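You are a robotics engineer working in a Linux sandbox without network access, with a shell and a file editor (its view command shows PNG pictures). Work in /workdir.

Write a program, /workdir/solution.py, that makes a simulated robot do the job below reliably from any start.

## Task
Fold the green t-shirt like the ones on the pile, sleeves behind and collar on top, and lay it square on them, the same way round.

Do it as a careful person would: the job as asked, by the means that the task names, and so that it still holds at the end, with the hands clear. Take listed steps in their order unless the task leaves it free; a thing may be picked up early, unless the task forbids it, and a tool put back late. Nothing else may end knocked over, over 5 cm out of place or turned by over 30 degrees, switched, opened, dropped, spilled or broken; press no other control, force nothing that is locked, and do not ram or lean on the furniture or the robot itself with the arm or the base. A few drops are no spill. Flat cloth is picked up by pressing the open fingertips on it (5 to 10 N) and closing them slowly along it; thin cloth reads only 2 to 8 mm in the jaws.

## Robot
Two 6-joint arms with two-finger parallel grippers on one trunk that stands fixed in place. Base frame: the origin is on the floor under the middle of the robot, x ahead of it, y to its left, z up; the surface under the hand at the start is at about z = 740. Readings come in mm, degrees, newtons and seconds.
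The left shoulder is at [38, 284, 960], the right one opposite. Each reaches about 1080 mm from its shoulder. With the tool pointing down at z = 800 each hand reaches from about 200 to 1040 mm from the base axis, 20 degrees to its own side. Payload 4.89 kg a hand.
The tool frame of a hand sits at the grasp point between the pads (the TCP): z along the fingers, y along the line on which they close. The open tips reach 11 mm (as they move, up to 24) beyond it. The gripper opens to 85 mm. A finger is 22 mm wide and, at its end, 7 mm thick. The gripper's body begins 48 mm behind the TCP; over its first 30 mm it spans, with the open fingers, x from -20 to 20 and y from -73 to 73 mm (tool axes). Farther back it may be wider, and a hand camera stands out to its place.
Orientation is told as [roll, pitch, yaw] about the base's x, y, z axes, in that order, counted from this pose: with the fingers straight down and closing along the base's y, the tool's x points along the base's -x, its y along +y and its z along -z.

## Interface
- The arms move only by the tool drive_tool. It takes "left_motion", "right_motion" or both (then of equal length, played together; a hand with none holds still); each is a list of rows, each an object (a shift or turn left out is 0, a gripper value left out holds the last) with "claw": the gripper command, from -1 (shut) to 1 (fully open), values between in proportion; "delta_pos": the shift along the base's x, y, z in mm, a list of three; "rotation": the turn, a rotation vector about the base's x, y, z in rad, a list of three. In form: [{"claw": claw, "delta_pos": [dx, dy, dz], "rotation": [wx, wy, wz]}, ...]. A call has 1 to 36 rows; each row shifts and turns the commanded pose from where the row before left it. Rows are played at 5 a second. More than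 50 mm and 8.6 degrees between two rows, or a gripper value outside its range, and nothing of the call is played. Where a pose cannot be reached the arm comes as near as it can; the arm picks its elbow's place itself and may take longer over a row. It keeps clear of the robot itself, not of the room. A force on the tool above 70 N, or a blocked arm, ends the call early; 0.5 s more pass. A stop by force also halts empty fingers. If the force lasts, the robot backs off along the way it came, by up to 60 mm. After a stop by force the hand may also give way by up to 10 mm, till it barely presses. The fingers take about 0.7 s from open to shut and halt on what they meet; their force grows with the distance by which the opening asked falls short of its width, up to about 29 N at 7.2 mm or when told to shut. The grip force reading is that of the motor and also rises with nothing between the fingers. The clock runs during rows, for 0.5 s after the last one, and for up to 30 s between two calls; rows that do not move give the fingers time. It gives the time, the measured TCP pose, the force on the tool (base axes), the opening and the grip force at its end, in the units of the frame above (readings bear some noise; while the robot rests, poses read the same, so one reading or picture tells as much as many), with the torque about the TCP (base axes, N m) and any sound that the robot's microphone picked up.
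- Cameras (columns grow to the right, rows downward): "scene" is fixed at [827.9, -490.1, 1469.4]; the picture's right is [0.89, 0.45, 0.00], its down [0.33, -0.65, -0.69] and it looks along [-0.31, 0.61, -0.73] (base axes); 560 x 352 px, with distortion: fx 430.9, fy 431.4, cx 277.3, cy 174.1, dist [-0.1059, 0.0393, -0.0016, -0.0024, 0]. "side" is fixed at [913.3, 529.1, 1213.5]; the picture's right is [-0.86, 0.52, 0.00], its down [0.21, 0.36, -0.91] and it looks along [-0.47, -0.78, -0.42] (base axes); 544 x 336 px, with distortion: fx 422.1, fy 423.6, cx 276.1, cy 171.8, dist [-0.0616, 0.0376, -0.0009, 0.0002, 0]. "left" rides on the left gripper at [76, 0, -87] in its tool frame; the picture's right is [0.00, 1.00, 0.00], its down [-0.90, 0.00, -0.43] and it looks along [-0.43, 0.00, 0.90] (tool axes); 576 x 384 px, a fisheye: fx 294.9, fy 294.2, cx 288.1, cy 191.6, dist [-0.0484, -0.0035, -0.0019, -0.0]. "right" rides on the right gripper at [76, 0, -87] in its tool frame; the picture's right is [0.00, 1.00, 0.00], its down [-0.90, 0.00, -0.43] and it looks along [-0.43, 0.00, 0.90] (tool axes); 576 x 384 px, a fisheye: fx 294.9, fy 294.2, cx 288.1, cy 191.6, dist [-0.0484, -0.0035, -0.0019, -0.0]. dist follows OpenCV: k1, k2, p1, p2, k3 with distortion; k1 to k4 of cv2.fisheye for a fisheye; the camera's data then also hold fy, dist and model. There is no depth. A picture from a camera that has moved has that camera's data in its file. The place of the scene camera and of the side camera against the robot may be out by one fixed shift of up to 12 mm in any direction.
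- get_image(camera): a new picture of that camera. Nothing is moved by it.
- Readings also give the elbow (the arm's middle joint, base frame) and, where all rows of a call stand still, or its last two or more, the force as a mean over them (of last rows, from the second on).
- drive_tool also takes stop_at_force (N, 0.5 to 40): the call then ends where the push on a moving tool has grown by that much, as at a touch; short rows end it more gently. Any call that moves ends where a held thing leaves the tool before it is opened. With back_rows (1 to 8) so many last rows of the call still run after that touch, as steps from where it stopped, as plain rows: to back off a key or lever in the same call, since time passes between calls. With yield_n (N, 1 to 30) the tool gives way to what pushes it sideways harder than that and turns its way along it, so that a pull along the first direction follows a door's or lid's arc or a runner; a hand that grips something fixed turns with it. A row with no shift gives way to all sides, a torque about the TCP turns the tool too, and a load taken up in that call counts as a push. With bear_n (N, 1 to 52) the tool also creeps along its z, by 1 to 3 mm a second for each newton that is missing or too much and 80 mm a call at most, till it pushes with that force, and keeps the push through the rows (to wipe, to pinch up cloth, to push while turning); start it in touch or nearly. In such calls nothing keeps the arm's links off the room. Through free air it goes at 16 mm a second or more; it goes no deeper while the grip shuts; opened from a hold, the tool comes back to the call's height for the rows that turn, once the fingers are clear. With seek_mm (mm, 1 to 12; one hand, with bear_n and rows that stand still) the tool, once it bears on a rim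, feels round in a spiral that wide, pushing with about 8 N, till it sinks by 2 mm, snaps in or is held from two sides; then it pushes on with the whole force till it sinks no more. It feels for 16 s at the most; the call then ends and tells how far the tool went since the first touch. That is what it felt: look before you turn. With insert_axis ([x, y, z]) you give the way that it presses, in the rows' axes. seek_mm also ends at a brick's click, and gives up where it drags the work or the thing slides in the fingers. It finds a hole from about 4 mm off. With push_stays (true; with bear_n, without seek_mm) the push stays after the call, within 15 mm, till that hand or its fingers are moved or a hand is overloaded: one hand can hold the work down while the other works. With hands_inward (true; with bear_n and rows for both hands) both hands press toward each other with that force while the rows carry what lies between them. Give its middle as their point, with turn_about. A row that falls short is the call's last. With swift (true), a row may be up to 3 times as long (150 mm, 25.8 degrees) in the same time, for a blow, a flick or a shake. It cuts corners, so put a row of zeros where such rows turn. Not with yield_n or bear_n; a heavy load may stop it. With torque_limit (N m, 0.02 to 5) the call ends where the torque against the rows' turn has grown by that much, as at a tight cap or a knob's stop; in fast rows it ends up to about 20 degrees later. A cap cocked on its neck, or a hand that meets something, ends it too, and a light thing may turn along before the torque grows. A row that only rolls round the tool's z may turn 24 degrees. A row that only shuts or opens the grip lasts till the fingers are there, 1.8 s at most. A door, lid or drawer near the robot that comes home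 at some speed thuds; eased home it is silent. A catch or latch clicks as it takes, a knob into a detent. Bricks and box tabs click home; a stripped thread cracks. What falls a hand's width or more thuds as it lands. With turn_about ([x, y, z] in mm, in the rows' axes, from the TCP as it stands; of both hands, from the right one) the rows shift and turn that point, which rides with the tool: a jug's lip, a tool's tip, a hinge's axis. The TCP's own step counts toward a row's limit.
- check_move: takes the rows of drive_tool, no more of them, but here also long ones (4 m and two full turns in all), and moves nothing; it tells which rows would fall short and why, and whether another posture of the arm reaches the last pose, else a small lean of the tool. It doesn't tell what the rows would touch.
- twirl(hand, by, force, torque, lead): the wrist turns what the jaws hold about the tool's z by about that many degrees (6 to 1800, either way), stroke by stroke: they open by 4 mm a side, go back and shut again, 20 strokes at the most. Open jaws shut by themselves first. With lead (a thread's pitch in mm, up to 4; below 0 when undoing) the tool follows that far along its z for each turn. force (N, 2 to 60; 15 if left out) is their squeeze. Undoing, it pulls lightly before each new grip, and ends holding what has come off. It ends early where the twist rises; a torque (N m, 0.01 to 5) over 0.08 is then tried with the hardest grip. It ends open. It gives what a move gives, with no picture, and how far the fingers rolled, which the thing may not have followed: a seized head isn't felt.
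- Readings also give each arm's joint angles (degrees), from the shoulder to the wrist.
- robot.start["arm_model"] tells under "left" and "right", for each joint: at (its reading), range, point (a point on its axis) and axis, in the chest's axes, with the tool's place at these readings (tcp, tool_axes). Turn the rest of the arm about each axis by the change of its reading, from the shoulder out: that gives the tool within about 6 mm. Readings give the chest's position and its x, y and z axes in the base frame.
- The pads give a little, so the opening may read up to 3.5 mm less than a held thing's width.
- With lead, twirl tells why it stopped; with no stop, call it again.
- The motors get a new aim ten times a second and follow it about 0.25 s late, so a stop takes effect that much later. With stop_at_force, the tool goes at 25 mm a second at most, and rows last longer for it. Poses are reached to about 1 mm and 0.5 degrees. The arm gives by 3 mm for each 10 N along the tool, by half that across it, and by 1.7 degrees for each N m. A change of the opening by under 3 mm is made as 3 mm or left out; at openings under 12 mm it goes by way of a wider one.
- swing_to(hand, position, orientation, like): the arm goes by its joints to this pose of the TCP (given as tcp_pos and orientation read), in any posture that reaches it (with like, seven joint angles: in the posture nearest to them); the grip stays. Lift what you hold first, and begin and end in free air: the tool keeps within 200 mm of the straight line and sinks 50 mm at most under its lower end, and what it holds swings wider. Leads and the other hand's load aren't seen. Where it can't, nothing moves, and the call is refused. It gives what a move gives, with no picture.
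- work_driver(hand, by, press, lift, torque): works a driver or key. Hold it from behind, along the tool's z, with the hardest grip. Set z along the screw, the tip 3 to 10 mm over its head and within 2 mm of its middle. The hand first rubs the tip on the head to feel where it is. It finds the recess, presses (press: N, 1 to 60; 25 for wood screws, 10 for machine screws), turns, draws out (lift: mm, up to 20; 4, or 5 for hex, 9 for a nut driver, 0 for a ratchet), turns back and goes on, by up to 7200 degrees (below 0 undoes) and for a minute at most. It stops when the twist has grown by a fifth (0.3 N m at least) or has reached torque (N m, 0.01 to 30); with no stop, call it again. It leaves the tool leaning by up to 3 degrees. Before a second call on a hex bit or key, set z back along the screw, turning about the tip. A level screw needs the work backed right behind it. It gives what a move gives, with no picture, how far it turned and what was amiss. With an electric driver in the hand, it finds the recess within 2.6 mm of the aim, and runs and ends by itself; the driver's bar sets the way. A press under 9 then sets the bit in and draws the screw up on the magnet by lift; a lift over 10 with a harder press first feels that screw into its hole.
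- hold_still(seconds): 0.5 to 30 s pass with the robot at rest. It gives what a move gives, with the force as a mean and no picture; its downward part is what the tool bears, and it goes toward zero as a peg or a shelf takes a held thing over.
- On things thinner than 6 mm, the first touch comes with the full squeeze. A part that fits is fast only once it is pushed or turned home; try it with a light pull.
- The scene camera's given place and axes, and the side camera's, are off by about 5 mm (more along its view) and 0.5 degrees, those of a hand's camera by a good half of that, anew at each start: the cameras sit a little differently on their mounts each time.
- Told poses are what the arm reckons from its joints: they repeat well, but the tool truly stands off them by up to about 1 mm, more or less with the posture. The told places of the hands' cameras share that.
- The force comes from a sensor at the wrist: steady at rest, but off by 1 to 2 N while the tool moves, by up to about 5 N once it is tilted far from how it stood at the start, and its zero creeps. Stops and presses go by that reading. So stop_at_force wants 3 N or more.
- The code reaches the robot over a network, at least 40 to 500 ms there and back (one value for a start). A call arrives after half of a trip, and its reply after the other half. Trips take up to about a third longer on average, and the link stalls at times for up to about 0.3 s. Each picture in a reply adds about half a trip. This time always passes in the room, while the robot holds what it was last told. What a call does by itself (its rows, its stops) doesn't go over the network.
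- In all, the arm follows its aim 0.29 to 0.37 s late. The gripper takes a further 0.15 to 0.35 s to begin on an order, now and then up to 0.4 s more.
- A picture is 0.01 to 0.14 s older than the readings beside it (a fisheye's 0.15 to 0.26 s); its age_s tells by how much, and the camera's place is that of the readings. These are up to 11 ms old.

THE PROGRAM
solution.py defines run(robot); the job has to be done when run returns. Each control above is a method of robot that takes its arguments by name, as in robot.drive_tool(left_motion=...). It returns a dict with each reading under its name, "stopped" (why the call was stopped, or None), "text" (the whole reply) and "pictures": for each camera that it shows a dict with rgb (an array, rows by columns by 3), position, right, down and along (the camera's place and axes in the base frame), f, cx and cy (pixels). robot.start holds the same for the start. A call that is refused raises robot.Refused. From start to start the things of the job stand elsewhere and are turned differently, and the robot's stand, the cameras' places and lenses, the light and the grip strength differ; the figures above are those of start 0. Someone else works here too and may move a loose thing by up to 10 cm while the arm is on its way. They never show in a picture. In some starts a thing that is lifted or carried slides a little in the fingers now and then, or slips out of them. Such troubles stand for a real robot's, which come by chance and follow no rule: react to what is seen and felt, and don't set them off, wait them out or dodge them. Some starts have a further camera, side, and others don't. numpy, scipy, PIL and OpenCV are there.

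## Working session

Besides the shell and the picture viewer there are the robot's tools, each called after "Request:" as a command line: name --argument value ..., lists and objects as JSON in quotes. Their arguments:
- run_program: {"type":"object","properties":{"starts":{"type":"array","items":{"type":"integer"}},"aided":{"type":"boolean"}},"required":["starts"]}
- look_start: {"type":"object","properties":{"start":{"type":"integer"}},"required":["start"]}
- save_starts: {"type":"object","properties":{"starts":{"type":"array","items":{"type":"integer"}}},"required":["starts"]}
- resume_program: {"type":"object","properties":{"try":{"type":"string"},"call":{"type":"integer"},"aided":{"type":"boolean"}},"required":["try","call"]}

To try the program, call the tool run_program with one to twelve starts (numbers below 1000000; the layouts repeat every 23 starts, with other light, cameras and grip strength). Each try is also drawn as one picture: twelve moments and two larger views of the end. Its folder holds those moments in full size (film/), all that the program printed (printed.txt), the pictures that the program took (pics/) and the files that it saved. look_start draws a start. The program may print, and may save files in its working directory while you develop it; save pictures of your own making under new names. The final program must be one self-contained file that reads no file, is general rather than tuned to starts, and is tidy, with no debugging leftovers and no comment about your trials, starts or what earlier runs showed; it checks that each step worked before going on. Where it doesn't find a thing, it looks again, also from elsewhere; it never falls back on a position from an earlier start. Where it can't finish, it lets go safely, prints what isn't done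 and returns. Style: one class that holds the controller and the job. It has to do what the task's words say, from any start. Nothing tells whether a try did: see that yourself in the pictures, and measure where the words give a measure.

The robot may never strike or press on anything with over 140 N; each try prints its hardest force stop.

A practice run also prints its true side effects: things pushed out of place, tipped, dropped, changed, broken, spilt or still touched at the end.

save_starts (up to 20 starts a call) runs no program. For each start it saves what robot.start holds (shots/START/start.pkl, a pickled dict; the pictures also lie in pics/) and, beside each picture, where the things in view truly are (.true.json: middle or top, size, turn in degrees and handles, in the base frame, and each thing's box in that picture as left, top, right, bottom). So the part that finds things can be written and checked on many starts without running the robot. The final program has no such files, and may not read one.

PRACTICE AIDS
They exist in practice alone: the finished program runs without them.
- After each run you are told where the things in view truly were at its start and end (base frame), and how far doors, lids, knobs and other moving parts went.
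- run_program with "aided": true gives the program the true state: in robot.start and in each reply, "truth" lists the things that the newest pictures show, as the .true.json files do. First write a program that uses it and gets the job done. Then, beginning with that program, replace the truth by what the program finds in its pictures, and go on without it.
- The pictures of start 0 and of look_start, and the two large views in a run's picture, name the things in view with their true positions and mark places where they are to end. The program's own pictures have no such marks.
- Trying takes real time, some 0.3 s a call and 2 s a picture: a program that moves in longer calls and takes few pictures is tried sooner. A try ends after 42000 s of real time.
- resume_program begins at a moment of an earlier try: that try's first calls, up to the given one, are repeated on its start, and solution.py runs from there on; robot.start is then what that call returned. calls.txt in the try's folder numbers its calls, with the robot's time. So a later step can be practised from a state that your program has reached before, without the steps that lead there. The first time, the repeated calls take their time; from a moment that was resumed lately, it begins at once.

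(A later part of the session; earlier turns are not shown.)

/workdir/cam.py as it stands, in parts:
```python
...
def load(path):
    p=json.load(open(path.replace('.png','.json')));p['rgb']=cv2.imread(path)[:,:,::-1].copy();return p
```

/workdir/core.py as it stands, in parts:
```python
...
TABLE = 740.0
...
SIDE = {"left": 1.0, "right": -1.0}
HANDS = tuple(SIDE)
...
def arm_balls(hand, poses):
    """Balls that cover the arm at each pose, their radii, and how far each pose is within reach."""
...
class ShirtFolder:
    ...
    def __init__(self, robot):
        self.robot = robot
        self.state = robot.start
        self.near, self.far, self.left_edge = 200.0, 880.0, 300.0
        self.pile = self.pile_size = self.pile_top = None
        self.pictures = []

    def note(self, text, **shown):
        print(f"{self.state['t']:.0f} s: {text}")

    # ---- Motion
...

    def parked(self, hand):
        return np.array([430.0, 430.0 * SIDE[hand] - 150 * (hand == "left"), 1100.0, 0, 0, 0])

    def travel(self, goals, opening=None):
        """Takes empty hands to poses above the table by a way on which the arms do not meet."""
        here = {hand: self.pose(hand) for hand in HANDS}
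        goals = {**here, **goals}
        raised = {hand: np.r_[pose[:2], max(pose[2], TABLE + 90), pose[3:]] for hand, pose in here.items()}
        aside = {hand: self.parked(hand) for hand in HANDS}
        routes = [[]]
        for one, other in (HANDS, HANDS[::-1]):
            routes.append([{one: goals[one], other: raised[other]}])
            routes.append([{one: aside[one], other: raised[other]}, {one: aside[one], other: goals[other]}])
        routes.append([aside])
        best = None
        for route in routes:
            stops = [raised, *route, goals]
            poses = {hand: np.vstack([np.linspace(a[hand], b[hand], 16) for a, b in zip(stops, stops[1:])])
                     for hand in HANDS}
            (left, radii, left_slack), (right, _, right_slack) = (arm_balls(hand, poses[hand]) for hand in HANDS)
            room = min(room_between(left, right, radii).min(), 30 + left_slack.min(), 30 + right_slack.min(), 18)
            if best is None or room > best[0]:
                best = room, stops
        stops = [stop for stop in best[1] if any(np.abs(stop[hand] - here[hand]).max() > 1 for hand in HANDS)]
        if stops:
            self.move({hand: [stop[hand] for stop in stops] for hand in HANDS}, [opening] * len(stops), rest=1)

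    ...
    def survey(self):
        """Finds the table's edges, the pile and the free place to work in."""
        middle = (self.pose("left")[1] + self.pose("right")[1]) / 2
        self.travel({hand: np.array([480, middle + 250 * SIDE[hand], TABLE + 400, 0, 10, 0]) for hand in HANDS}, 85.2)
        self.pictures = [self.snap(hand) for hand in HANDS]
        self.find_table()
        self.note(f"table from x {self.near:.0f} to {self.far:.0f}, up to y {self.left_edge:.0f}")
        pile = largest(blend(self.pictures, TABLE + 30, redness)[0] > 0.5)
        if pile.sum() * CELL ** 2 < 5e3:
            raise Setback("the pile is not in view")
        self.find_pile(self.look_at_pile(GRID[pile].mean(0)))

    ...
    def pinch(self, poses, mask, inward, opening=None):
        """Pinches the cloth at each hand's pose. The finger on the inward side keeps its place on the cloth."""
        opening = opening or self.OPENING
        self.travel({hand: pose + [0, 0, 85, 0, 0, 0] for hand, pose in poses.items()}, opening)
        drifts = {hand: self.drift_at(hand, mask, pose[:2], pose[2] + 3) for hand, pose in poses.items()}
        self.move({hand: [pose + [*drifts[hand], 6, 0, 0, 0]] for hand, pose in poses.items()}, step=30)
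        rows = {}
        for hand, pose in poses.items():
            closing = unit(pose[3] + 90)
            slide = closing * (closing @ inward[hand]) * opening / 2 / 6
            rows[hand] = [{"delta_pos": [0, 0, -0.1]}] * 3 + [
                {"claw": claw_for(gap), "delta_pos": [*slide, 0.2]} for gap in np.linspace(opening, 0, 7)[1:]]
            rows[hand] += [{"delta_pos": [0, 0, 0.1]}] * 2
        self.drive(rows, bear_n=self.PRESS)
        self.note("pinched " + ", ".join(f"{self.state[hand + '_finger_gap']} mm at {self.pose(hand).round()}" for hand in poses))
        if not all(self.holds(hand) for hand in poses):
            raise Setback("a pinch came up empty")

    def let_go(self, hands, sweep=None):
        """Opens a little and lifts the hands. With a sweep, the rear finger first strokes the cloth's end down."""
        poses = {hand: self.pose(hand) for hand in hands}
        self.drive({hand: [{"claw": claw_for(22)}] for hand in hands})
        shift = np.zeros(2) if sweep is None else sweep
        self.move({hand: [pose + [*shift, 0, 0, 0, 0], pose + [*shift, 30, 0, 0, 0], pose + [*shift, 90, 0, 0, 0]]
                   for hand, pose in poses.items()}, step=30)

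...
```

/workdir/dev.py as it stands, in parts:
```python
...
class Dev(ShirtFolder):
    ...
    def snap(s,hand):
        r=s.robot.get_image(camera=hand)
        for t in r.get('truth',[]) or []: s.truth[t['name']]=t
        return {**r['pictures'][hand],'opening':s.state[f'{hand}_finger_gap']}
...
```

```bash
cd /workdir; cat tmp/stands.json | python3 -c "
import json,sys
d=json.load(sys.stdin)
for k,v in d.items(): print(k,v)"; ls runs; cat mont.py
```

```text
0 {'near': 452, 'left': 388, 'pile': [620.0, -420.0], 'yaw': 7.0, 'heap': [764.0, -17.0]}
1 {'near': 400, 'left': 392, 'pile': [582.0, -309.0], 'yaw': -14.0, 'heap': [687.0, -9.0]}
2 {'near': 448, 'left': 300, 'pile': [764.0, -506.0], 'yaw': -15.0, 'heap': [771.0, -96.0]}
3 {'near': 496, 'left': 684, 'pile': [804.0, -118.0], 'yaw': 7.0, 'heap': [758.0, 242.0]}
4 {'near': 200, 'left': 488, 'pile': [490.0, -348.0], 'yaw': -6.0, 'heap': [498.0, 144.0]}
5 {'near': 496, 'left': 396, 'pile': [750.0, -385.0], 'yaw': -12.0, 'heap': [801.0, -78.0]}
6 {'near': 496, 'left': 332, 'pile': [808.0, -502.0], 'yaw': 26.0, 'heap': [737.0, -37.0]}
7 {'near': 516, 'left': 412, 'pile': [722.0, -378.0], 'yaw': -11.0, 'heap': [780.0, -71.0]}
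8 {'near': 500, 'left': 448, 'pile': [790.0, -412.0], 'yaw': 13.0, 'heap': [707.0, 47.0]}
9 {'near': 448, 'left': 436, 'pile': [775.0, -289.0], 'yaw': 30.0, 'heap': [761.0, 63.0]}
10 {'near': 440, 'left': 444, 'pile': [642.0, -418.0], 'yaw': 9.0, 'heap': [747.0, 74.0]}
11 {'near': 220, 'left': 488, 'pile': [373.0, -338.0], 'yaw': -13.0, 'heap': [512.0, 104.0]}
12 {'near': 500, 'left': 436, 'pile': [822.0, -339.0], 'yaw': -26.0, 'heap': [823.0, -26.0]}
13 {'near': 396, 'left': 352, 'pile': [721.0, -354.0], 'yaw': -25.0, 'heap': [746.0, -29.0]}
14 {'near': 256, 'left': 360, 'pile': [473.0, -546.0], 'yaw': 23.0, 'heap': [499.0, -75.0]}
15 {'near': 260, 'left': 344, 'pile': [488.0, -490.0], 'yaw': -27.0, 'heap': [535.0, -119.0]}
16 {'near': 396, 'left': 384, 'pile': [613.0, -367.0], 'yaw': -17.0, 'heap': [744.0, -60.0]}
17 {'near': 312, 'left': 384, 'pile': [494.0, -376.0], 'yaw': 25.0, 'heap': [615.0, -71.0]}
18 {'near': 200, 'left': 380, 'pile': [531.0, -366.0], 'yaw': 3.0, 'heap': [506.0, -83.0]}
19 {'near': 400, 'left': 436, 'pile': [730.0, -425.0], 'yaw': 3.0, 'heap': [720.0, 63.0]}
20 {'near': 304, 'left': 788, 'pile': [590.0, 20.0], 'yaw': 15.0, 'heap': [583.0, 400.0]}
21 {'near': 216, 'left': 388, 'pile': [547.0, -320.0], 'yaw': 6.0, 'heap': [517.0, -80.0]}
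22 {'near': 204, 'left': 384, 'pile': [483.0, -488.0], 'yaw': -31.0, 'heap': [481.0, -69.0]}
003_start1
004_start0
004_start11
004_start20
import sys,cv2,numpy as np
# mont.py out cols width files...
out,cols,w=sys.argv[1],int(sys.argv[2]),int(sys.argv[3]);fs=sys.argv[4:]
ims=[]
for f in fs:
    i=cv2.imread(f);h=int(round(w*i.shape[0]/i.shape[1]))
    i=cv2.resize(i,(w,h),interpolation=cv2.INTER_AREA if w<i.shape[1] else cv2.INTER_CUBIC)
    cv2.putText(i,'/'.join(f.split('/')[-3:])[-28:].replace('.png','').replace('pics/',''),(3,12),0,.42,(0,255,255),1);ims.append(i)
H=max(i.shape[0] for i in ims)
ims=[cv2.copyMakeBorder(i,0,H-i.shape[0],0,0,0) for i in ims]
while len(ims)%cols: ims.append(np.zeros_like(ims[0]))
cv2.imwrite(out,np.vstack([np.hstack(ims[i:i+cols]) for i in range(0,len(ims),cols)]),[1,90])
```

```bash
cd /workdir; python3 - <<'E'
s=open('core.py').read()
old='''        self.travel({hand: np.array([480, middle + 250 * SIDE[hand], TABLE + 400, 0, 10, 0]) for hand in HANDS}, 85.2)
        self.pictures = [self.snap(hand) for hand in HANDS]
'''
new='''        self.pictures = []
        for lean in (10, -12):
            self.travel({hand: np.array([480, middle + 250 * SIDE[hand], TABLE + 400, 0, lean, 0]) for hand in HANDS}, 85.2)
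            self.pictures += [self.snap(hand) for hand in HANDS]
'''
assert old in s
s=s.replace(old,new)
open('core.py','w').write(s)
E
cat core.py dev.py var.py > solution.py
(python3 mock.py 0 1 4 9 10 11 > tmp/m1.txt 2>&1 &) ; python3 mock.py 13 14 16 17 19 21f > tmp/m2.txt 2>&1; sleep 15; grep -hE "RESULT|!!|Error|Setback|table from|=====" tmp/m1.txt tmp/m2.txt
```

```text
===== 0
[4s w1] table from x 452 to 1156, up to y 388
RESULT 0 stage 6 t 156 calls 59 room 19 slack -12 cpu 17
===== 1
[4s w0] table from x 400 to 1102, up to y 392
   !! slack [6.96130039] [-14.8591165] [849. 158. 764. -90.  15.   0.] [851.  14. 764.  90.   5.  -0.]
   !! slack [-7.78542005] [-28.22322166] [849. 158. 854. -90.  15.   0.] [851.  14. 854.  90.   5.  -0.]
RESULT 1 stage 6 t 158 calls 59 room 13 slack -28 cpu 15
===== 4
[4s w1] table from x 200 to 902, up to y 488
RESULT 4 stage 6 t 157 calls 59 room 22 slack 37 cpu 13
===== 9
[4s w1] table from x 448 to 1150, up to y 436
   !! slack [-15.95906998] [282.74392105] [885. 155. 758.  -0.  -0. -35.] [608.  75. 758.   0.   0. -45.]
RESULT 9 stage 6 t 161 calls 59 room 9 slack -27 cpu 15
===== 10
[4s w1] table from x 440 to 1142, up to y 444
   !! slack [-27.68629062] [-27.98156372] [891.  72. 854. -90.   5.   0.] [891. -72. 854.  90.   5.  -0.]
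RESULT 10 stage 6 t 156 calls 59 room 25 slack -28 cpu 15
===== 11
[4s w1] table from x 220 to 922, up to y 488
RESULT 11 stage 6 t 160 calls 59 room 22 slack 19 cpu 11
===== 13
[4s w1] table from x 396 to 1098, up to y 352
RESULT 13 stage 6 t 159 calls 59 room 18 slack -14 cpu 13
===== 14
[4s w1] table from x 256 to 958, up to y 360
RESULT 14 stage 6 t 165 calls 59 room 23 slack 8 cpu 14
===== 16
[4s w1] table from x 396 to 1098, up to y 384
RESULT 16 stage 6 t 157 calls 59 room 26 slack 12 cpu 12
===== 17
[4s w1] table from x 312 to 1014, up to y 384
   !! slack [-2.49176591] [-26.29008368] [825. 104. 854. -90.  15.   0.] [825. -40. 854.  90.  15.  -0.]
RESULT 17 stage 6 t 161 calls 59 room 7 slack -26 cpu 14
===== 19
[5s w1] table from x 400 to 1102, up to y 436
   !! slack [-21.81804912] [-22.8432701] [849.  72. 764. -90.  15.   0.] [850. -72. 764.  90.  15.  -0.]
   !! slack [-36.02243662] [-37.03047785] [849.  72. 854. -90.  15.   0.] [850. -72. 854.  90.  15.  -0.]
RESULT 19 stage 6 t 163 calls 59 room 18 slack -37 cpu 12
===== 21f
[5s w1] table from x 216 to 918, up to y 388
RESULT 21f stage 6 t 162 calls 59 room 18 slack 44 cpu 12
```

```bash
cd /workdir; python3 - <<'E'
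s=open('core.py').read()
s=s.replace('''    def parked(self, hand):''','''    def above(self, hand, pose, height):
        """A pose so much higher, drawn in toward the robot where the reach demands it."""
        poses = pose + np.outer(np.arange(0, 70, 10), [-1, 0, 0, 0, 0, 0]) + [0, 0, height, 0, 0, 0]
        return poses[np.argmax(np.minimum(arm_balls(hand, poses)[2], 0))]

    def parked(self, hand):''')
s=s.replace('''raised = {hand: np.r_[pose[:2], max(pose[2], TABLE + 90), pose[3:]] for hand, pose in here.items()}''','''raised = {hand: self.above(hand, pose, max(TABLE + 90 - pose[2], 0)) for hand, pose in here.items()}''')
s=s.replace('''self.travel({hand: pose + [0, 0, 85, 0, 0, 0] for hand, pose in poses.items()}, opening)''','''self.travel({hand: self.above(hand, pose, 85) for hand, pose in poses.items()}, opening)''')
s=s.replace('''[pose + [*shift, 0, 0, 0, 0], pose + [*shift, 30, 0, 0, 0], pose + [*shift, 90, 0, 0, 0]]
                   for hand, pose in poses.items()}''','''[self.above(hand, pose + [*shift, 0, 0, 0, 0], height) for height in (0, 30, 90)]
                   for hand, pose in poses.items()}''')
open('core.py','w').write(s)
E
cat core.py dev.py var.py > solution.py
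(python3 mock.py 1 9 10 > tmp/m1.txt 2>&1 &) ; python3 mock.py 17 19f 0f > tmp/m2.txt 2>&1; sleep 5; grep -hE "RESULT|!!|Error|Setback|=====" tmp/m1.txt tmp/m2.txt
```

```text
===== 1
RESULT 1 stage 6 t 159 calls 59 room 13 slack -2 cpu 15
===== 9
RESULT 9 stage 6 t 162 calls 59 room 9 slack 1 cpu 16
===== 10
RESULT 10 stage 6 t 156 calls 59 room 25 slack -1 cpu 16
===== 17
RESULT 17 stage 6 t 162 calls 59 room 7 slack 1 cpu 14
===== 19f
RESULT 19f stage 6 t 163 calls 59 room 18 slack 0 cpu 13
===== 0f
RESULT 0f stage 6 t 157 calls 59 room 19 slack 4 cpu 16
```

```bash
cd /workdir; ls runs; cat core.py dev.py var.py | diff - solution.py && echo same
```

```text
003_start1
004_start0
004_start11
004_start20
same
```

Request:
run_program --starts '[0,1,4,9,10,11,13,14,16,17,19,21]' --aided true

```text
start 0: the program ran to its end; ended at 110 s after 53 calls; force stops 0; side effects: tee pile was pushed out of place; picture: runs/005_start0/film.png
truly, at the start (base frame, mm): green t-shirt middle [764.0, -17.0, 766.0], its own corners (two of the hem, then the upper outer ends) [[783.0, -16.0, 741.0], [728.0, 22.0, 741.0], [693.0, 45.0, 745.0], [855.0, -56.0, 741.0]], the middle of its top edge [715.0, 87.0, 741.0], 24% lying open; folded red t-shirt middle [620.0, -420.0, 771.0], turned -83.0 degrees; folded blue t-shirt middle [632.0, -411.0, 750.0], turned -86.0 degrees
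truly, at the end (base frame, mm): green t-shirt middle [562.0, -299.0, 761.0], its own corners (two of the hem, then the upper outer ends) [[500.0, -372.0, 741.0], [457.0, -371.0, 748.0], [507.0, -395.0, 775.0], [596.0, -220.0, 746.0]], the middle of its top edge [536.0, -153.0, 745.0], 31% lying open; folded red t-shirt middle [602.0, -511.0, 771.0], turned -72.0 degrees; folded blue t-shirt middle [637.0, -416.0, 750.0], turned -79.0 degrees; white cake box lid flap middle [657.0, -709.0, 741.0], turned to 0.0 degrees (shut 90.0, open 0.0); white cake box left lid wing middle [546.0, -822.0, 741.0], turned to 0.0 degrees (shut 90.0, open 0.0); white cake box lid middle [657.0, -825.0, 741.0], turned to 0.0 degrees (shut 90.0, open 0.0)
truly, parts that move: white cake box lid flap turns from 90 (shut) to 0 (open) degrees: 0 at the start, 0 to 0 on the way, 0 at the end; white cake box left lid wing turns from 90 (shut) to 0 (open) degrees: 0 at the start, 0 to 0 on the way, 0 at the end; white cake box lid turns from 90 (shut) to 0 (open) degrees: 0 at the start, 0 to 0 on the way, 0 at the end
[4s w21] table from x 448 to 1142, up to y 388
[10s w40] pile at [ 618. -420.    7.], [218. 176.] mm, top 773
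[10s w40] true pile {'name': 'folded red t-shirt', 'centre': [620.0, -420.0, 771.0], 'size': [189.0, 229.0, 21.0], 'yaw': -83.0, 'tilt': 0, 'foot_top_z': [761.0, 782.0]}
[10s w40] {'pile': [620.0, -420.0], 'yaws': (0, 0), 'F2': True, 'by_collar': False, 'LEAN': 20, 'SWEEP': 40, 'NARROW': 0, 'OPENING': 34, 'INSET': 14, 'DROP': 12}
[14s w61] view 1 heap area 33 T [[783.0, -16.0, 741.0], [728.0, 22.0, 741.0], [693.0, 45.0, 745.0], [855.0, -56.0, 741.0]] neck [715.0, 87.0, 741.0] top 813.0 open 0.24
[22s w325] grabbed 7.8
[35s w934] view 2 drawn area 30 T [[687.0, -39.0, 742.0], [709.0, 13.0, 741.0], [749.0, -41.0, 765.0], [840.0, 20.0, 746.0]] neck [767.0, 60.0, 748.0] top 813.0 open 0.21
[35s w934] hem depth [ 4.       25.670832] apart 56
[42s w959] left drift [ 2. -8.] error 0.02
[53s w1320] pinched 6.8 mm at [700. -48. 746. -39.  -0.   0.]
[61s w1500] view 3 drawn area 41 T [[590.0, -153.0, 742.0], [612.0, -88.0, 742.0], [652.0, -139.0, 764.0], [774.0, -22.0, 746.0]] neck [722.0, 46.0, 743.0] top 810.0 open 0.28
[61s w1500] hem depth [ 7.5952415 26.202942 ] apart 69
[68s w1523] left drift [ 4. -4.] error 0.02
[80s w1988] pinched 6.8 mm at [ 602. -156.  747.  -30.   -0.   -0.]
[88s w2193] view 4 drawn area 45 T [[520.0, -284.0, 741.0], [517.0, -215.0, 742.0], [563.0, -253.0, 762.0], [676.0, -106.0, 746.0]] neck [631.0, -28.0, 743.0] top 803.0 open 0.3
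[88s w2193] hem depth [17.       25.419407] apart 69
[94s w2211] right drift [4. 2.] error 0.03
[104s w2528] pinched 7.8 mm at [ 525. -282.  746.  -11.   -0.   -0.]

start 1: the program ran to its end; ended at 115 s after 53 calls; force stops 0; side effects: none; picture: runs/005_start1/film.png
truly, at the start (base frame, mm): green t-shirt middle [687.0, -9.0, 766.0], its own corners (two of the hem, then the upper outer ends) [[703.0, -21.0, 741.0], [686.0, 44.0, 741.0], [675.0, 85.0, 745.0], [730.0, -98.0, 741.0]], the middle of its top edge [719.0, 101.0, 741.0], 24% lying open; folded red t-shirt middle [582.0, -309.0, 771.0], turned -104.0 degrees; folded blue t-shirt middle [591.0, -310.0, 750.0], turned -107.0 degrees
truly, at the end (base frame, mm): green t-shirt middle [515.0, 122.0, 761.0], its own corners (two of the hem, then the upper outer ends) [[406.0, 228.0, 742.0], [405.0, 238.0, 752.0], [452.0, 116.0, 777.0], [580.0, 177.0, 746.0]], the middle of its top edge [507.0, 176.0, 770.0], 22% lying open
truly, parts that move: white cake box lid flap turns from 90 (shut) to 0 (open) degrees: 0 at the start, 0 to 0 on the way, 0 at the end
418] view 3 drawn area 29 T [[445.0, 59.0, 742.0], [442.0, 61.0, 754.0], [562.0, 16.0, 777.0], [602.0, 156.0, 747.0]] neck [552.0, 97.0, 774.0] top 814.0 open 0.21
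[66s w1418] hem depth [8.        4.8284273] apart 4
[74s w1444] right drift [0. 0.] error 0.04
[82s w1629] pinched 3.2 mm at [451.  58. 745.  68.  -0.  -0.]
[90s w1834] view 4 drawn area 27 T [[411.0, 119.0, 742.0], [404.0, 127.0, 754.0], [505.0, 40.0, 777.0], [579.0, 158.0, 747.0]] neck [522.0, 119.0, 770.0] top 813.0 open 0.22
[90s w1834] hem depth [-12.379248 -17.706377] apart 11
[98s w1859] right drift [-14.   0.] error 0.11
[110s w2269] pinched 5.1 mm at [422. 128. 745.  51.   0.   0.]
Traceback (most recent call last):
  File "solution.py", line 775, in run
    try: d.job()
         ~~~~~^^
  File "solution.py", line 749, in job
    s.pinch({h:t[0] for h,t in plan.items()},mask,{h:np.zeros(2) for h in plan});s.move({h:t[1:] for h,t in plan.items()});s.let_go(list(plan))
                                                                                                                           ~~~~~~~~^^^^^^^^^^^^
  File "solution.py", line 531, in let_go
    self.move({hand: [self.above(hand, pose + [*shift, 0, 0, 0, 0], height) for height in (0, 30, 90)]
    ~~~~~~~~~^^^^^^^^^^^^^^^^^^^^^^^^^^^^^^^^^^^^^^^^^^^^^^^^^^^^^^^^^^^^^^^^^^^^^^^^^^^^^^^^^^^^^^^^^
  File "solution.py", line 255, in move
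    raise Setback("a hand did not get where it was sent")
<run_path>.Setback: a hand did not get where it was sent
t: 114.8
left_tcp_pos: [430.6, 279.5, 1124.4]
left_orientation: [0.2, -0.3, 0.0]
left_wrist_force: [0.1, 0.4, -0.3]
left_ft_torque: [-0.05, 0.01, 0.0]
left_finger_gap: 34.3
left_grasp_force: 0.0
left_joint angles: [1.1, -16.4, 0.0, 106.7, 90.6, 90.2, 1.2]
left_elbow: [-60.1, 414.9, 1368.0]
right_tcp_pos: [425.5, 221.5, 804.7]
right_orientation: [0.3, -0.1, 51.2]
right_wrist_force: [0.1, 0.2, 0.3]
right_ft_torque: [-0.03, 0.01, 0.0]
right_finger_gap: 21.9
right_grasp_force: 0.0
right_joint angles: [49.7, 44.6, 0.0, 78.8, 123.5, 89.7, -1.4]
right_elbow: [247.0, -188.0, 1263.1]
right hand out of reach, approached as far as the arm can: row 3 (row 3: the arm would meet the other arm; short by 30.0 mm and 0.0 degrees)
right joints allow a turn about the tool's z of: [170.0, -170.0]
chest position: [0.1, 0.1, 960.0]
chest axes: [[1.0, 0.0, 0.0], [0.0, 1.0, 0.0], [0.0, 0.0, 1.0]]

start 4: the program ran to its end; ended at 51 s after 29 calls; force stops 0; side effects: none; picture: runs/005_start4/film.png
truly, at the start (base frame, mm): green t-shirt middle [498.0, 144.0, 766.0], its own corners (two of the hem, then the upper outer ends) [[516.0, 140.0, 741.0], [473.0, 191.0, 741.0], [446.0, 223.0, 745.0], [575.0, 82.0, 741.0]], the middle of its top edge [478.0, 257.0, 741.0], 24% lying open; folded red t-shirt middle [490.0, -348.0, 771.0], turned -96.0 degrees; folded blue t-shirt middle [500.0, -351.0, 750.0], turned -99.0 degrees
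truly, at the end (base frame, mm): green t-shirt middle [607.0, 5.0, 757.0], its own corners (two of the hem, then the upper outer ends) [[431.0, -46.0, 742.0], [448.0, -24.0, 742.0], [583.0, 62.0, 741.0], [577.0, -79.0, 741.0]], the middle of its top edge [608.0, 41.0, 741.0], 30% lying open; folded red t-shirt middle [490.0, -348.0, 771.0], turned -96.0 degrees; folded blue t-shirt middle [500.0, -351.0, 750.0], turned -99.0 degrees; white cake box lid flap middle [407.0, -609.0, 741.0], turned to 0.0 degrees (shut 90.0, open 0.0)
truly, parts that move: white cake box lid flap turns from 90 (shut) to 0 (open) degrees: 0 at the start, 0 to 0 on the way, 0 at the end; white cake box lid turns from 90 (shut) to 0 (open) degrees: 0 at the start, 0 to 0 on the way, 0 at the end; white cake box right lid wing turns from 90 (shut) to 0 (open) degrees: 0 at the start, 0 to 0 on the way, 0 at the end; white cake box left lid wing turns from 90 (shut) to 0 (open) degrees: 0 at the start, 0 to 0 on the way, 0 at the end
[4s w19] table from x 198 to 894, up to y 490
[8s w37] pile at [ 487. -350.   -5.], [218. 176.] mm, top 776
[8s w37] true pile {'name': 'folded red t-shirt', 'centre': [490.0, -348.0, 771.0], 'size': [189.0, 229.0, 21.0], 'yaw': -96.0, 'tilt': 0, 'foot_top_z': [761.0, 782.0]}
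[8s w37] {'pile': [490.0, -348.0], 'yaws': (0, -90), 'F2': False, 'by_collar': False, 'LEAN': 0, 'SWEEP': 45, 'NARROW': 0, 'OPENING': 26, 'INSET': 14, 'DROP': 10}
[13s w56] view 1 heap area 34 T [[516.0, 140.0, 741.0], [473.0, 191.0, 741.0], [446.0, 223.0, 745.0], [575.0, 82.0, 741.0]] neck [478.0, 257.0, 741.0] top 813.0 open 0.24
[20s w359] grabbed 6.8
[34s w946] view 2 drawn area 44 T [[436.0, -44.0, 745.0], [453.0, -19.0, 742.0], [586.0, 64.0, 741.0], [576.0, -77.0, 741.0]] neck [608.0, 41.0, 742.0] top 796.0 open 0.3
[34s w946] hem depth [-1. 14.] apart 30
[40s w965] left drift [2. 0.] error 0.02
[50s w1293] pinched 0.8 mm at [452. -37. 744. -46.  -0.   0.]
Traceback (most recent call last):
  File "solution.py", line 775, in run
    try: d.job()
         ~~~~~^^
  File "solution.py", line 749, in job
    s.pinch({h:t[0] for h,t in plan.items()},mask,{h:np.zeros(2) for h in plan});s.move({h:t[1:] for h,t in plan.items()});s.let_go(list(plan))
                                                                                 ~~~~~~^^^^^^^^^^^^^^^^^^^^^^^^^^^^^^^^^^^
  File "solution.py", line 253, in move
    raise Setback(f"a move ended early ({self.state['stopped']})")
<run_path>.Setback: a move ended early (stopped in row 3 (left hand): the held thing left the tool; the commanded pose is now the measured one)
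t: 51.5
left_tcp_pos: [406.1, -77.1, 809.8]
left_orientation: [-0.2, 0.2, -46.2]
left_wrist_force: [-0.2, 0.3, 0.1]
left_ft_torque: [-0.03, -0.02, -0.01]
left_finger_gap: 0.0
left_grasp_force: 1.7
left_joint angles: [42.3, 30.1, 0.0, 104.6, 134.5, 89.8, -3.9]
left_elbow: [213.0, 272.0, 1328.0]
right_tcp_pos: [430.1, -429.6, 1123.9]
right_orientation: [-0.4, 0.2, 0.1]
right_wrist_force: [0.3, 0.4, 0.4]
right_ft_torque: [-0.04, 0.05, 0.0]
right_finger_gap: 25.6
right_grasp_force: 0.0
right_joint angles: [-22.5, -20.1, 0.0, 109.1, 89.0, 90.4, -22.5]
right_elbow: [-72.0, -358.0, 1358.9]
left joints allow a turn about the tool's z of: [170.0, -180.0]
chest position: [-0.0, 0.1, 960.1]
chest axes: [[1.0, 0.0001, -0.0001], [-0.0001, 1.0, -0.0001], [0.0001, 0.0001, 1.0]]
stopped in row 3 (left hand): the held thing left the tool; the commanded pose is now the measured one

start 9: the program ran to its end; ended at 108 s after 53 calls; force stops 0; side effects: none; picture: runs/005_start9/film.png
truly, at the start (base frame, mm): green t-shirt middle [761.0, 63.0, 766.0], its own corners (two of the hem, then the upper outer ends) [[780.0, 65.0, 741.0], [726.0, 103.0, 741.0], [691.0, 127.0, 745.0], [852.0, 23.0, 741.0]], the middle of its top edge [714.0, 168.0, 741.0], 24% lying open; folded red t-shirt middle [775.0, -289.0, 771.0], turned -60.0 degrees; folded blue t-shirt middle [781.0, -284.0, 750.0], turned -62.0 degrees
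truly, at the end (base frame, mm): green t-shirt middle [730.0, 69.0, 746.0], its own corners (two of the hem, then the upper outer ends) [[911.0, 259.0, 743.0], [634.0, 297.0, 746.0], [528.0, 28.0, 741.0], [880.0, -6.0, 768.0]], the middle of its top edge [656.0, -10.0, 755.0], 77% lying open
truly, parts that move: white cake box lid flap turns from 90 (shut) to 0 (open) degrees: 0 at the start, 0 to 0 on the way, 0 at the end
[4s w20] table from x 446 to 1156, up to y 436
[10s w43] pile at [ 774. -296.   31.], [219. 177.] mm, top 774
[10s w43] true pile {'name': 'folded red t-shirt', 'centre': [775.0, -289.0, 771.0], 'size': [189.0, 229.0, 21.0], 'yaw': -60.0, 'tilt': 0, 'foot_top_z': [761.0, 782.0]}
[10s w43] {'pile': [775.0, -289.0], 'yaws': (-80, 100), 'F2': True, 'by_collar': False, 'LEAN': 45, 'SWEEP': 40, 'NARROW': 0, 'OPENING': 26, 'INSET': 14, 'DROP': 18}
[14s w62] view 1 heap area 34 T [[780.0, 65.0, 741.0], [726.0, 103.0, 741.0], [691.0, 127.0, 745.0], [852.0, 23.0, 741.0]] neck [714.0, 168.0, 741.0] top 813.0 open 0.24
[26s w531] grabbed 6.7
[43s w1180] view 2 drawn area 42 T [[648.0, 120.0, 747.0], [668.0, 91.0, 742.0], [797.0, 116.0, 741.0], [662.0, 54.0, 745.0]] neck [841.0, 67.0, 750.0] top 815.0 open 0.28
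[43s w1180] hem depth [-1.8284271  1.4142135] apart 35
[52s w1207] right drift [4. 4.] error 0.02
[58s w1366] pinched 4.1 mm at [671. 122. 746.  49.  -0.  -0.]
[66s w1565] view 3 drawn area 52 T [[528.0, 223.0, 742.0], [628.0, 80.0, 742.0], [746.0, 136.0, 741.0], [633.0, 31.0, 744.0]] neck [834.0, 72.0, 751.0] top 797.0 open 0.35
[66s w1565] hem depth [-2.6502814  1.       ] apart 174
[72s w1582] left drift [-2.  2.] error 0.03
[72s w1585] right drift [0. 8.] error 0.02
[83s w2011] pinched 2.9 mm at [541. 216. 743. -54.  -0.  -0.], 3.2 mm at [641.  88. 745. 126.   0.   0.]
[88s w2207] span 220 tension 0.70 slack -0.20
[90s w2253] span 232 tension 0.65 slack -0.20
[91s w2292] span 244 tension 0.70 slack -0.20
[93s w2332] span 256 tension 0.95 slack -0.20
[94s w2372] span 268 tension 1.75 slack -0.20
[99s w2528] print 0
[107s w2610] view 4 flat area 114 T [[911.0, 259.0, 743.0], [634.0, 297.0, 746.0], [528.0, 28.0, 741.0], [880.0, -6.0, 768.0]] neck [656.0, -10.0, 755.0] top 776.0 open 0.77
[107s w2610] fit [756. 274. -96.] width 260 misfit 9.2 45.8 print 2768

start 10: the program ran to its end; ended at 218 s after 119 calls; force stops 0; side effects: none; picture: runs/005_start10/film.png
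truly, at the start (base frame, mm): green t-shirt middle [747.0, 74.0, 766.0], its own corners (two of the hem, then the upper outer ends) [[763.0, 64.0, 741.0], [740.0, 127.0, 741.0], [725.0, 166.0, 745.0], [799.0, -10.0, 741.0]], the middle of its top edge [767.0, 187.0, 741.0], 24% lying open; folded red t-shirt middle [642.0, -418.0, 771.0], turned -81.0 degrees; folded blue t-shirt middle [653.0, -407.0, 750.0], turned -84.0 degrees
truly, at the end (base frame, mm): green t-shirt middle [595.0, -316.0, 781.0], its own corners (two of the hem, then the upper outer ends) [[694.0, -296.0, 743.0], [593.0, -273.0, 764.0], [598.0, -315.0, 797.0], [651.0, -313.0, 749.0]], the middle of its top edge [581.0, -401.0, 818.0], 21% lying open; folded red t-shirt middle [642.0, -418.0, 771.0], turned -81.0 degrees; folded blue t-shirt middle [653.0, -407.0, 750.0], turned -84.0 degrees; white cake box lid flap middle [657.0, -659.0, 741.0], turned to 0.0 degrees (shut 90.0, open 0.0); white cake box left lid wing middle [546.0, -772.0, 741.0], turned to 0.0 degrees (shut 90.0, open 0.0); white cake box lid middle [657.0, -775.0, 741.0], turned to 0.0 degrees (shut 90.0, open 0.0); white cake box right lid wing middle [768.0, -772.0, 741.0], turned to 0.0 degrees (shut 90.0, open 0.0)
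truly, parts that move: white cake box lid flap turns from 90 (shut) to 0 (open) degrees: 0 at the start, 0 to 0 on the way, 0 at the end; white cake box left lid wing turns from 90 (shut) to 0 (open) degrees: 0 at the start, 0 to 0 on the way, 0 at the end; white cake box lid turns from 90 (shut) to 0 (open) degrees: 0 at the start, 0 to 0 on the way, 0 at the end; white cake box right lid wing turns from 90 (shut) to 0 (open) degrees: 0 at the start, 0 to 0 on the way, 0 at the end
.   8. 745.   6.  -0.   0.]
[66s w1554] view 3 drawn area 54 T [[655.0, -20.0, 745.0], [714.0, 159.0, 742.0], [800.0, 139.0, 741.0], [804.0, -44.0, 741.0]] neck [840.0, 108.0, 746.0] top 814.0 open 0.37
[66s w1554] hem depth [-3. 12.] apart 188
[72s w1569] right drift [ 2. -2.] error 0.03
[72s w1572] left drift [0. 8.] error 0.04
[85s w2083] pinched 6.0 mm at [665.  -6. 745.  72.  -0.  -0.], 3.1 mm at [ 715.  165.  746. -108.   -0.   -0.]
[90s w2237] span 220 tension 0.15 slack 0.40
[92s w2270] span 232 tension 0.60 slack 0.40
[93s w2303] span 244 tension 1.10 slack 0.40
[94s w2333] span 256 tension 2.95 slack 0.40
[100s w2469] print 0
[108s w2547] view 4 flat area 87 T [[886.0, -140.0, 763.0], [841.0, 72.0, 744.0], [650.0, 144.0, 741.0], [621.0, -140.0, 741.0]] neck [570.0, 55.0, 746.0] top 797.0 open 0.59
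[108s w2548] fit [903.  -0. 179.] width 254 misfit 3.9 22.9 print 2880
[114s w2562] right drift [2. 0.] error 0.03
[114s w2565] left drift [2. 0.] error 0.03
[120s w2660] pinched 6.8 mm at [ 875. -101.  745.   -1.   -0.    0.], 3.1 mm at [ 658. -125.  745.   -1.  -10.    1.]
[122s w2712] gaps 3.1 3.9
[131s w2863] view 5 side area 79 T [[890.0, -111.0, 764.0], [840.0, 72.0, 744.0], [650.0, 144.0, 741.0], [604.0, -81.0, 748.0]] neck [570.0, 58.0, 749.0] top 797.0 open 0.54
[136s w2881] left drift [0. 2.] error 0.02
[136s w2884] right drift [2. 2.] error 0.03
[142s w2966] pinched 2.9 mm at [878.  99. 744.  -1.  -1.   0.], 6.8 mm at [657. 130. 745.  -2. -10.   0.]
[144s w3018] gaps 2.3 6.5
[153s w3155] view 6 side area 68 T [[890.0, -111.0, 764.0], [833.0, 57.0, 751.0], [647.0, 81.0, 754.0], [604.0, -81.0, 748.0]] neck [572.0, 59.0, 747.0] top 798.0 open 0.48
[161s w3175] right drift [0. 0.] error 0.02
[161s w3178] left drift [0. 4.] error 0.04
[167s w3256] pinched 4.7 mm at [648. -76. 744.  88.  -0.  -0.], 8.3 mm at [606.  73. 744. -92.  -0.  -0.]
[171s w3371] gaps 4.4 4.7
[180s w3572] view 7 packet area 40 T [[893.0, -114.0, 763.0], [849.0, 68.0, 751.0], [842.0, 90.0, 779.0], [818.0, -85.0, 768.0]] neck [882.0, 51.0, 771.0] top 796.0 open 0.28
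[180s w3572] packet [836.  -1. 359.] [192. 251.]
[188s w3596] right drift [ 4. 14.] error 0.03
[194s w3689] pinched 2.1 mm at [882.  12. 749.  88.  -1. -20.]
[197s w3826] gaps 44.5 1.6
[201s w3912] gaps 44.5 1.6
[205s w4004] gaps 44.5 1.6
[216s w4113] view 8 done area 28 T [[694.0, -296.0, 743.0], [593.0, -273.0, 764.0], [598.0, -315.0, 797.0], [651.0, -313.0, 749.0]] neck [581.0, -401.0, 818.0] top 841.0 open 0.21

start 11: the program ran to its end; ended at 104 s after 48 calls; force stops 0; side effects: none; picture: runs/005_start11/film.png
truly, at the start (base frame, mm): green t-shirt middle [512.0, 104.0, 766.0], its own corners (two of the hem, then the upper outer ends) [[531.0, 104.0, 741.0], [478.0, 145.0, 741.0], [444.0, 170.0, 745.0], [601.0, 61.0, 741.0]], the middle of its top edge [468.0, 210.0, 741.0], 24% lying open; folded red t-shirt middle [373.0, -338.0, 771.0], turned -103.0 degrees; folded blue t-shirt middle [383.0, -339.0, 750.0], turned -106.0 degrees
truly, at the end (base frame, mm): green t-shirt middle [353.0, 37.0, 760.0], its own corners (two of the hem, then the upper outer ends) [[259.0, 51.0, 742.0], [205.0, 3.0, 743.0], [357.0, -41.0, 755.0], [289.0, 134.0, 752.0]], the middle of its top edge [328.0, -41.0, 760.0], 24% lying open; folded red t-shirt middle [373.0, -338.0, 771.0], turned -103.0 degrees; folded blue t-shirt middle [383.0, -339.0, 750.0], turned -106.0 degrees; white cake box lid flap middle [407.0, -609.0, 741.0], turned to 0.0 degrees (shut 90.0, open 0.0)
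truly, parts that move: white cake box lid flap turns from 90 (shut) to 0 (open) degrees: 0 at the start, 0 to 0 on the way, 0 at the end; white cake box left lid wing turns from 90 (shut) to 0 (open) degrees: 0 at the start, 0 to 0 on the way, 0 at the end; white cake box lid turns from 90 (shut) to 0 (open) degrees: 0 at the start, 0 to 0 on the way, 0 at the end
d 6.8
[44s w1108] view 2 drawn area 35 T [[522.0, 100.0, 742.0], [465.0, 84.0, 747.0], [596.0, -9.0, 755.0], [582.0, 162.0, 754.0]] neck [569.0, 2.0, 761.0] top 804.0 open 0.24
[44s w1108] hem depth [15.492422  0.      ] apart 59
[52s w1132] left drift [0. 0.] error 0.02
[59s w1318] pinched 3.2 mm at [481.  82. 743. -82.  -0.   0.]
[68s w1487] view 3 drawn area 34 T [[375.0, 94.0, 742.0], [316.0, 60.0, 745.0], [460.0, -8.0, 755.0], [420.0, 171.0, 752.0]] neck [431.0, -3.0, 761.0] top 804.0 open 0.24
[68s w1487] hem depth [14.678031 -1.      ] apart 68
[75s w1509] left drift [0. 0.] error 0.02
[86s w1900] pinched 5.5 mm at [333.  60. 744. -69.  -0.  -0.]
[95s w2148] view 4 drawn area 24 T [[259.0, 51.0, 742.0], [205.0, 3.0, 743.0], [357.0, -41.0, 755.0], [289.0, 134.0, 752.0]] neck [328.0, -41.0, 760.0] top 804.0 open 0.24
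[95s w2148] hem depth [-43.39595  -86.103386] apart 72
[103s w2171] left drift [-14.   0.] error 0.23
Traceback (most recent call last):
  File "solution.py", line 775, in run
    try: d.job()
         ~~~~~^^
  File "solution.py", line 749, in job
    s.pinch({h:t[0] for h,t in plan.items()},mask,{h:np.zeros(2) for h in plan});s.move({h:t[1:] for h,t in plan.items()});s.let_go(list(plan))
    ~~~~~~~^^^^^^^^^^^^^^^^^^^^^^^^^^^^^^^^^^^^^^^^^^^^^^^^^^^^^^^^^^^^^^^^^^^^^
  File "solution.py", line 512, in pinch
    drifts = {hand: self.drift_at(hand, mask, pose[:2], pose[2] + 3) for hand, pose in poses.items()}
                    ~~~~~~~~~~~~~^^^^^^^^^^^^^^^^^^^^^^^^^^^^^^^^^^^
  File "solution.py", line 505, in drift_at
    raise Setback("the cloth is not where it was seen")
<run_path>.Setback: the cloth is not where it was seen
t: 103.0
left_tcp_pos: [301.6, -21.5, 848.8]
left_orientation: [0.0, 0.3, -58.5]
left_wrist_force: [0.5, -0.7, 0.7]
left_ft_torque: [0.11, 0.07, 0.0]
left_finger_gap: 33.5
left_grasp_force: 0.1
left_joint angles: [45.9, 15.1, 0.0, 120.2, 135.0, 90.0, -12.6]
left_elbow: [132.0, 335.0, 1370.0]
right_tcp_pos: [429.8, -430.6, 1123.8]
right_orientation: [-0.1, 0.0, -0.1]
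right_wrist_force: [-0.1, -0.2, 0.1]
right_ft_torque: [0.05, -0.01, 0.0]
right_finger_gap: 34.0
right_grasp_force: 0.2
right_joint angles: [-22.8, -20.2, 0.0, 109.2, 89.0, 90.1, -22.7]
right_elbow: [-73.2, -357.0, 1359.0]
left joints allow a turn about the tool's z of: [160.0, -180.0]
right joints allow a turn about the tool's z of: [190.0, -150.0]
chest position: [0.1, 0.0, 959.9]
chest axes: [[1.0, 0.0, 0.0], [0.0, 1.0, -0.0001], [0.0, 0.0001, 1.0]]

start 13: the program ran to its end; ended at 198 s after 123 calls; force stops 0; side effects: none; picture: runs/005_start13/film.png
truly, at the start (base frame, mm): green t-shirt middle [746.0, -29.0, 766.0], its own corners (two of the hem, then the upper outer ends) [[765.0, -33.0, 741.0], [723.0, 19.0, 741.0], [697.0, 52.0, 745.0], [822.0, -93.0, 741.0]], the middle of its top edge [730.0, 85.0, 741.0], 24% lying open; folded red t-shirt middle [721.0, -354.0, 771.0], turned -115.0 degrees; folded blue t-shirt middle [730.0, -350.0, 750.0], turned -117.0 degrees
truly, at the end (base frame, mm): green t-shirt middle [718.0, -344.0, 800.0], its own corners (two of the hem, then the upper outer ends) [[834.0, -368.0, 792.0], [800.0, -409.0, 792.0], [746.0, -324.0, 810.0], [707.0, -399.0, 791.0]], the middle of its top edge [823.0, -347.0, 808.0], 22% lying open; folded red t-shirt middle [721.0, -354.0, 771.0], turned -115.0 degrees; folded blue t-shirt middle [730.0, -350.0, 750.0], turned -117.0 degrees; white cake box lid flap middle [607.0, -759.0, 741.0], turned to 0.0 degrees (shut 90.0, open 0.0)
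truly, parts that move: white cake box lid flap turns from 90 (shut) to 0 (open) degrees: 0 at the start, 0 to 0 on the way, 0 at the end
808.0 open 0.33
[57s w1380] hem depth [-6.8481917 -1.       ] apart 180
[62s w1395] left drift [-8.  0.] error 0.02
[62s w1398] right drift [-2.  2.] error 0.02
[78s w1953] pinched 3.7 mm at [503. 168. 743. -77.   0.   0.], 3.0 mm at [545.  10. 743. 103.   0.  -0.]
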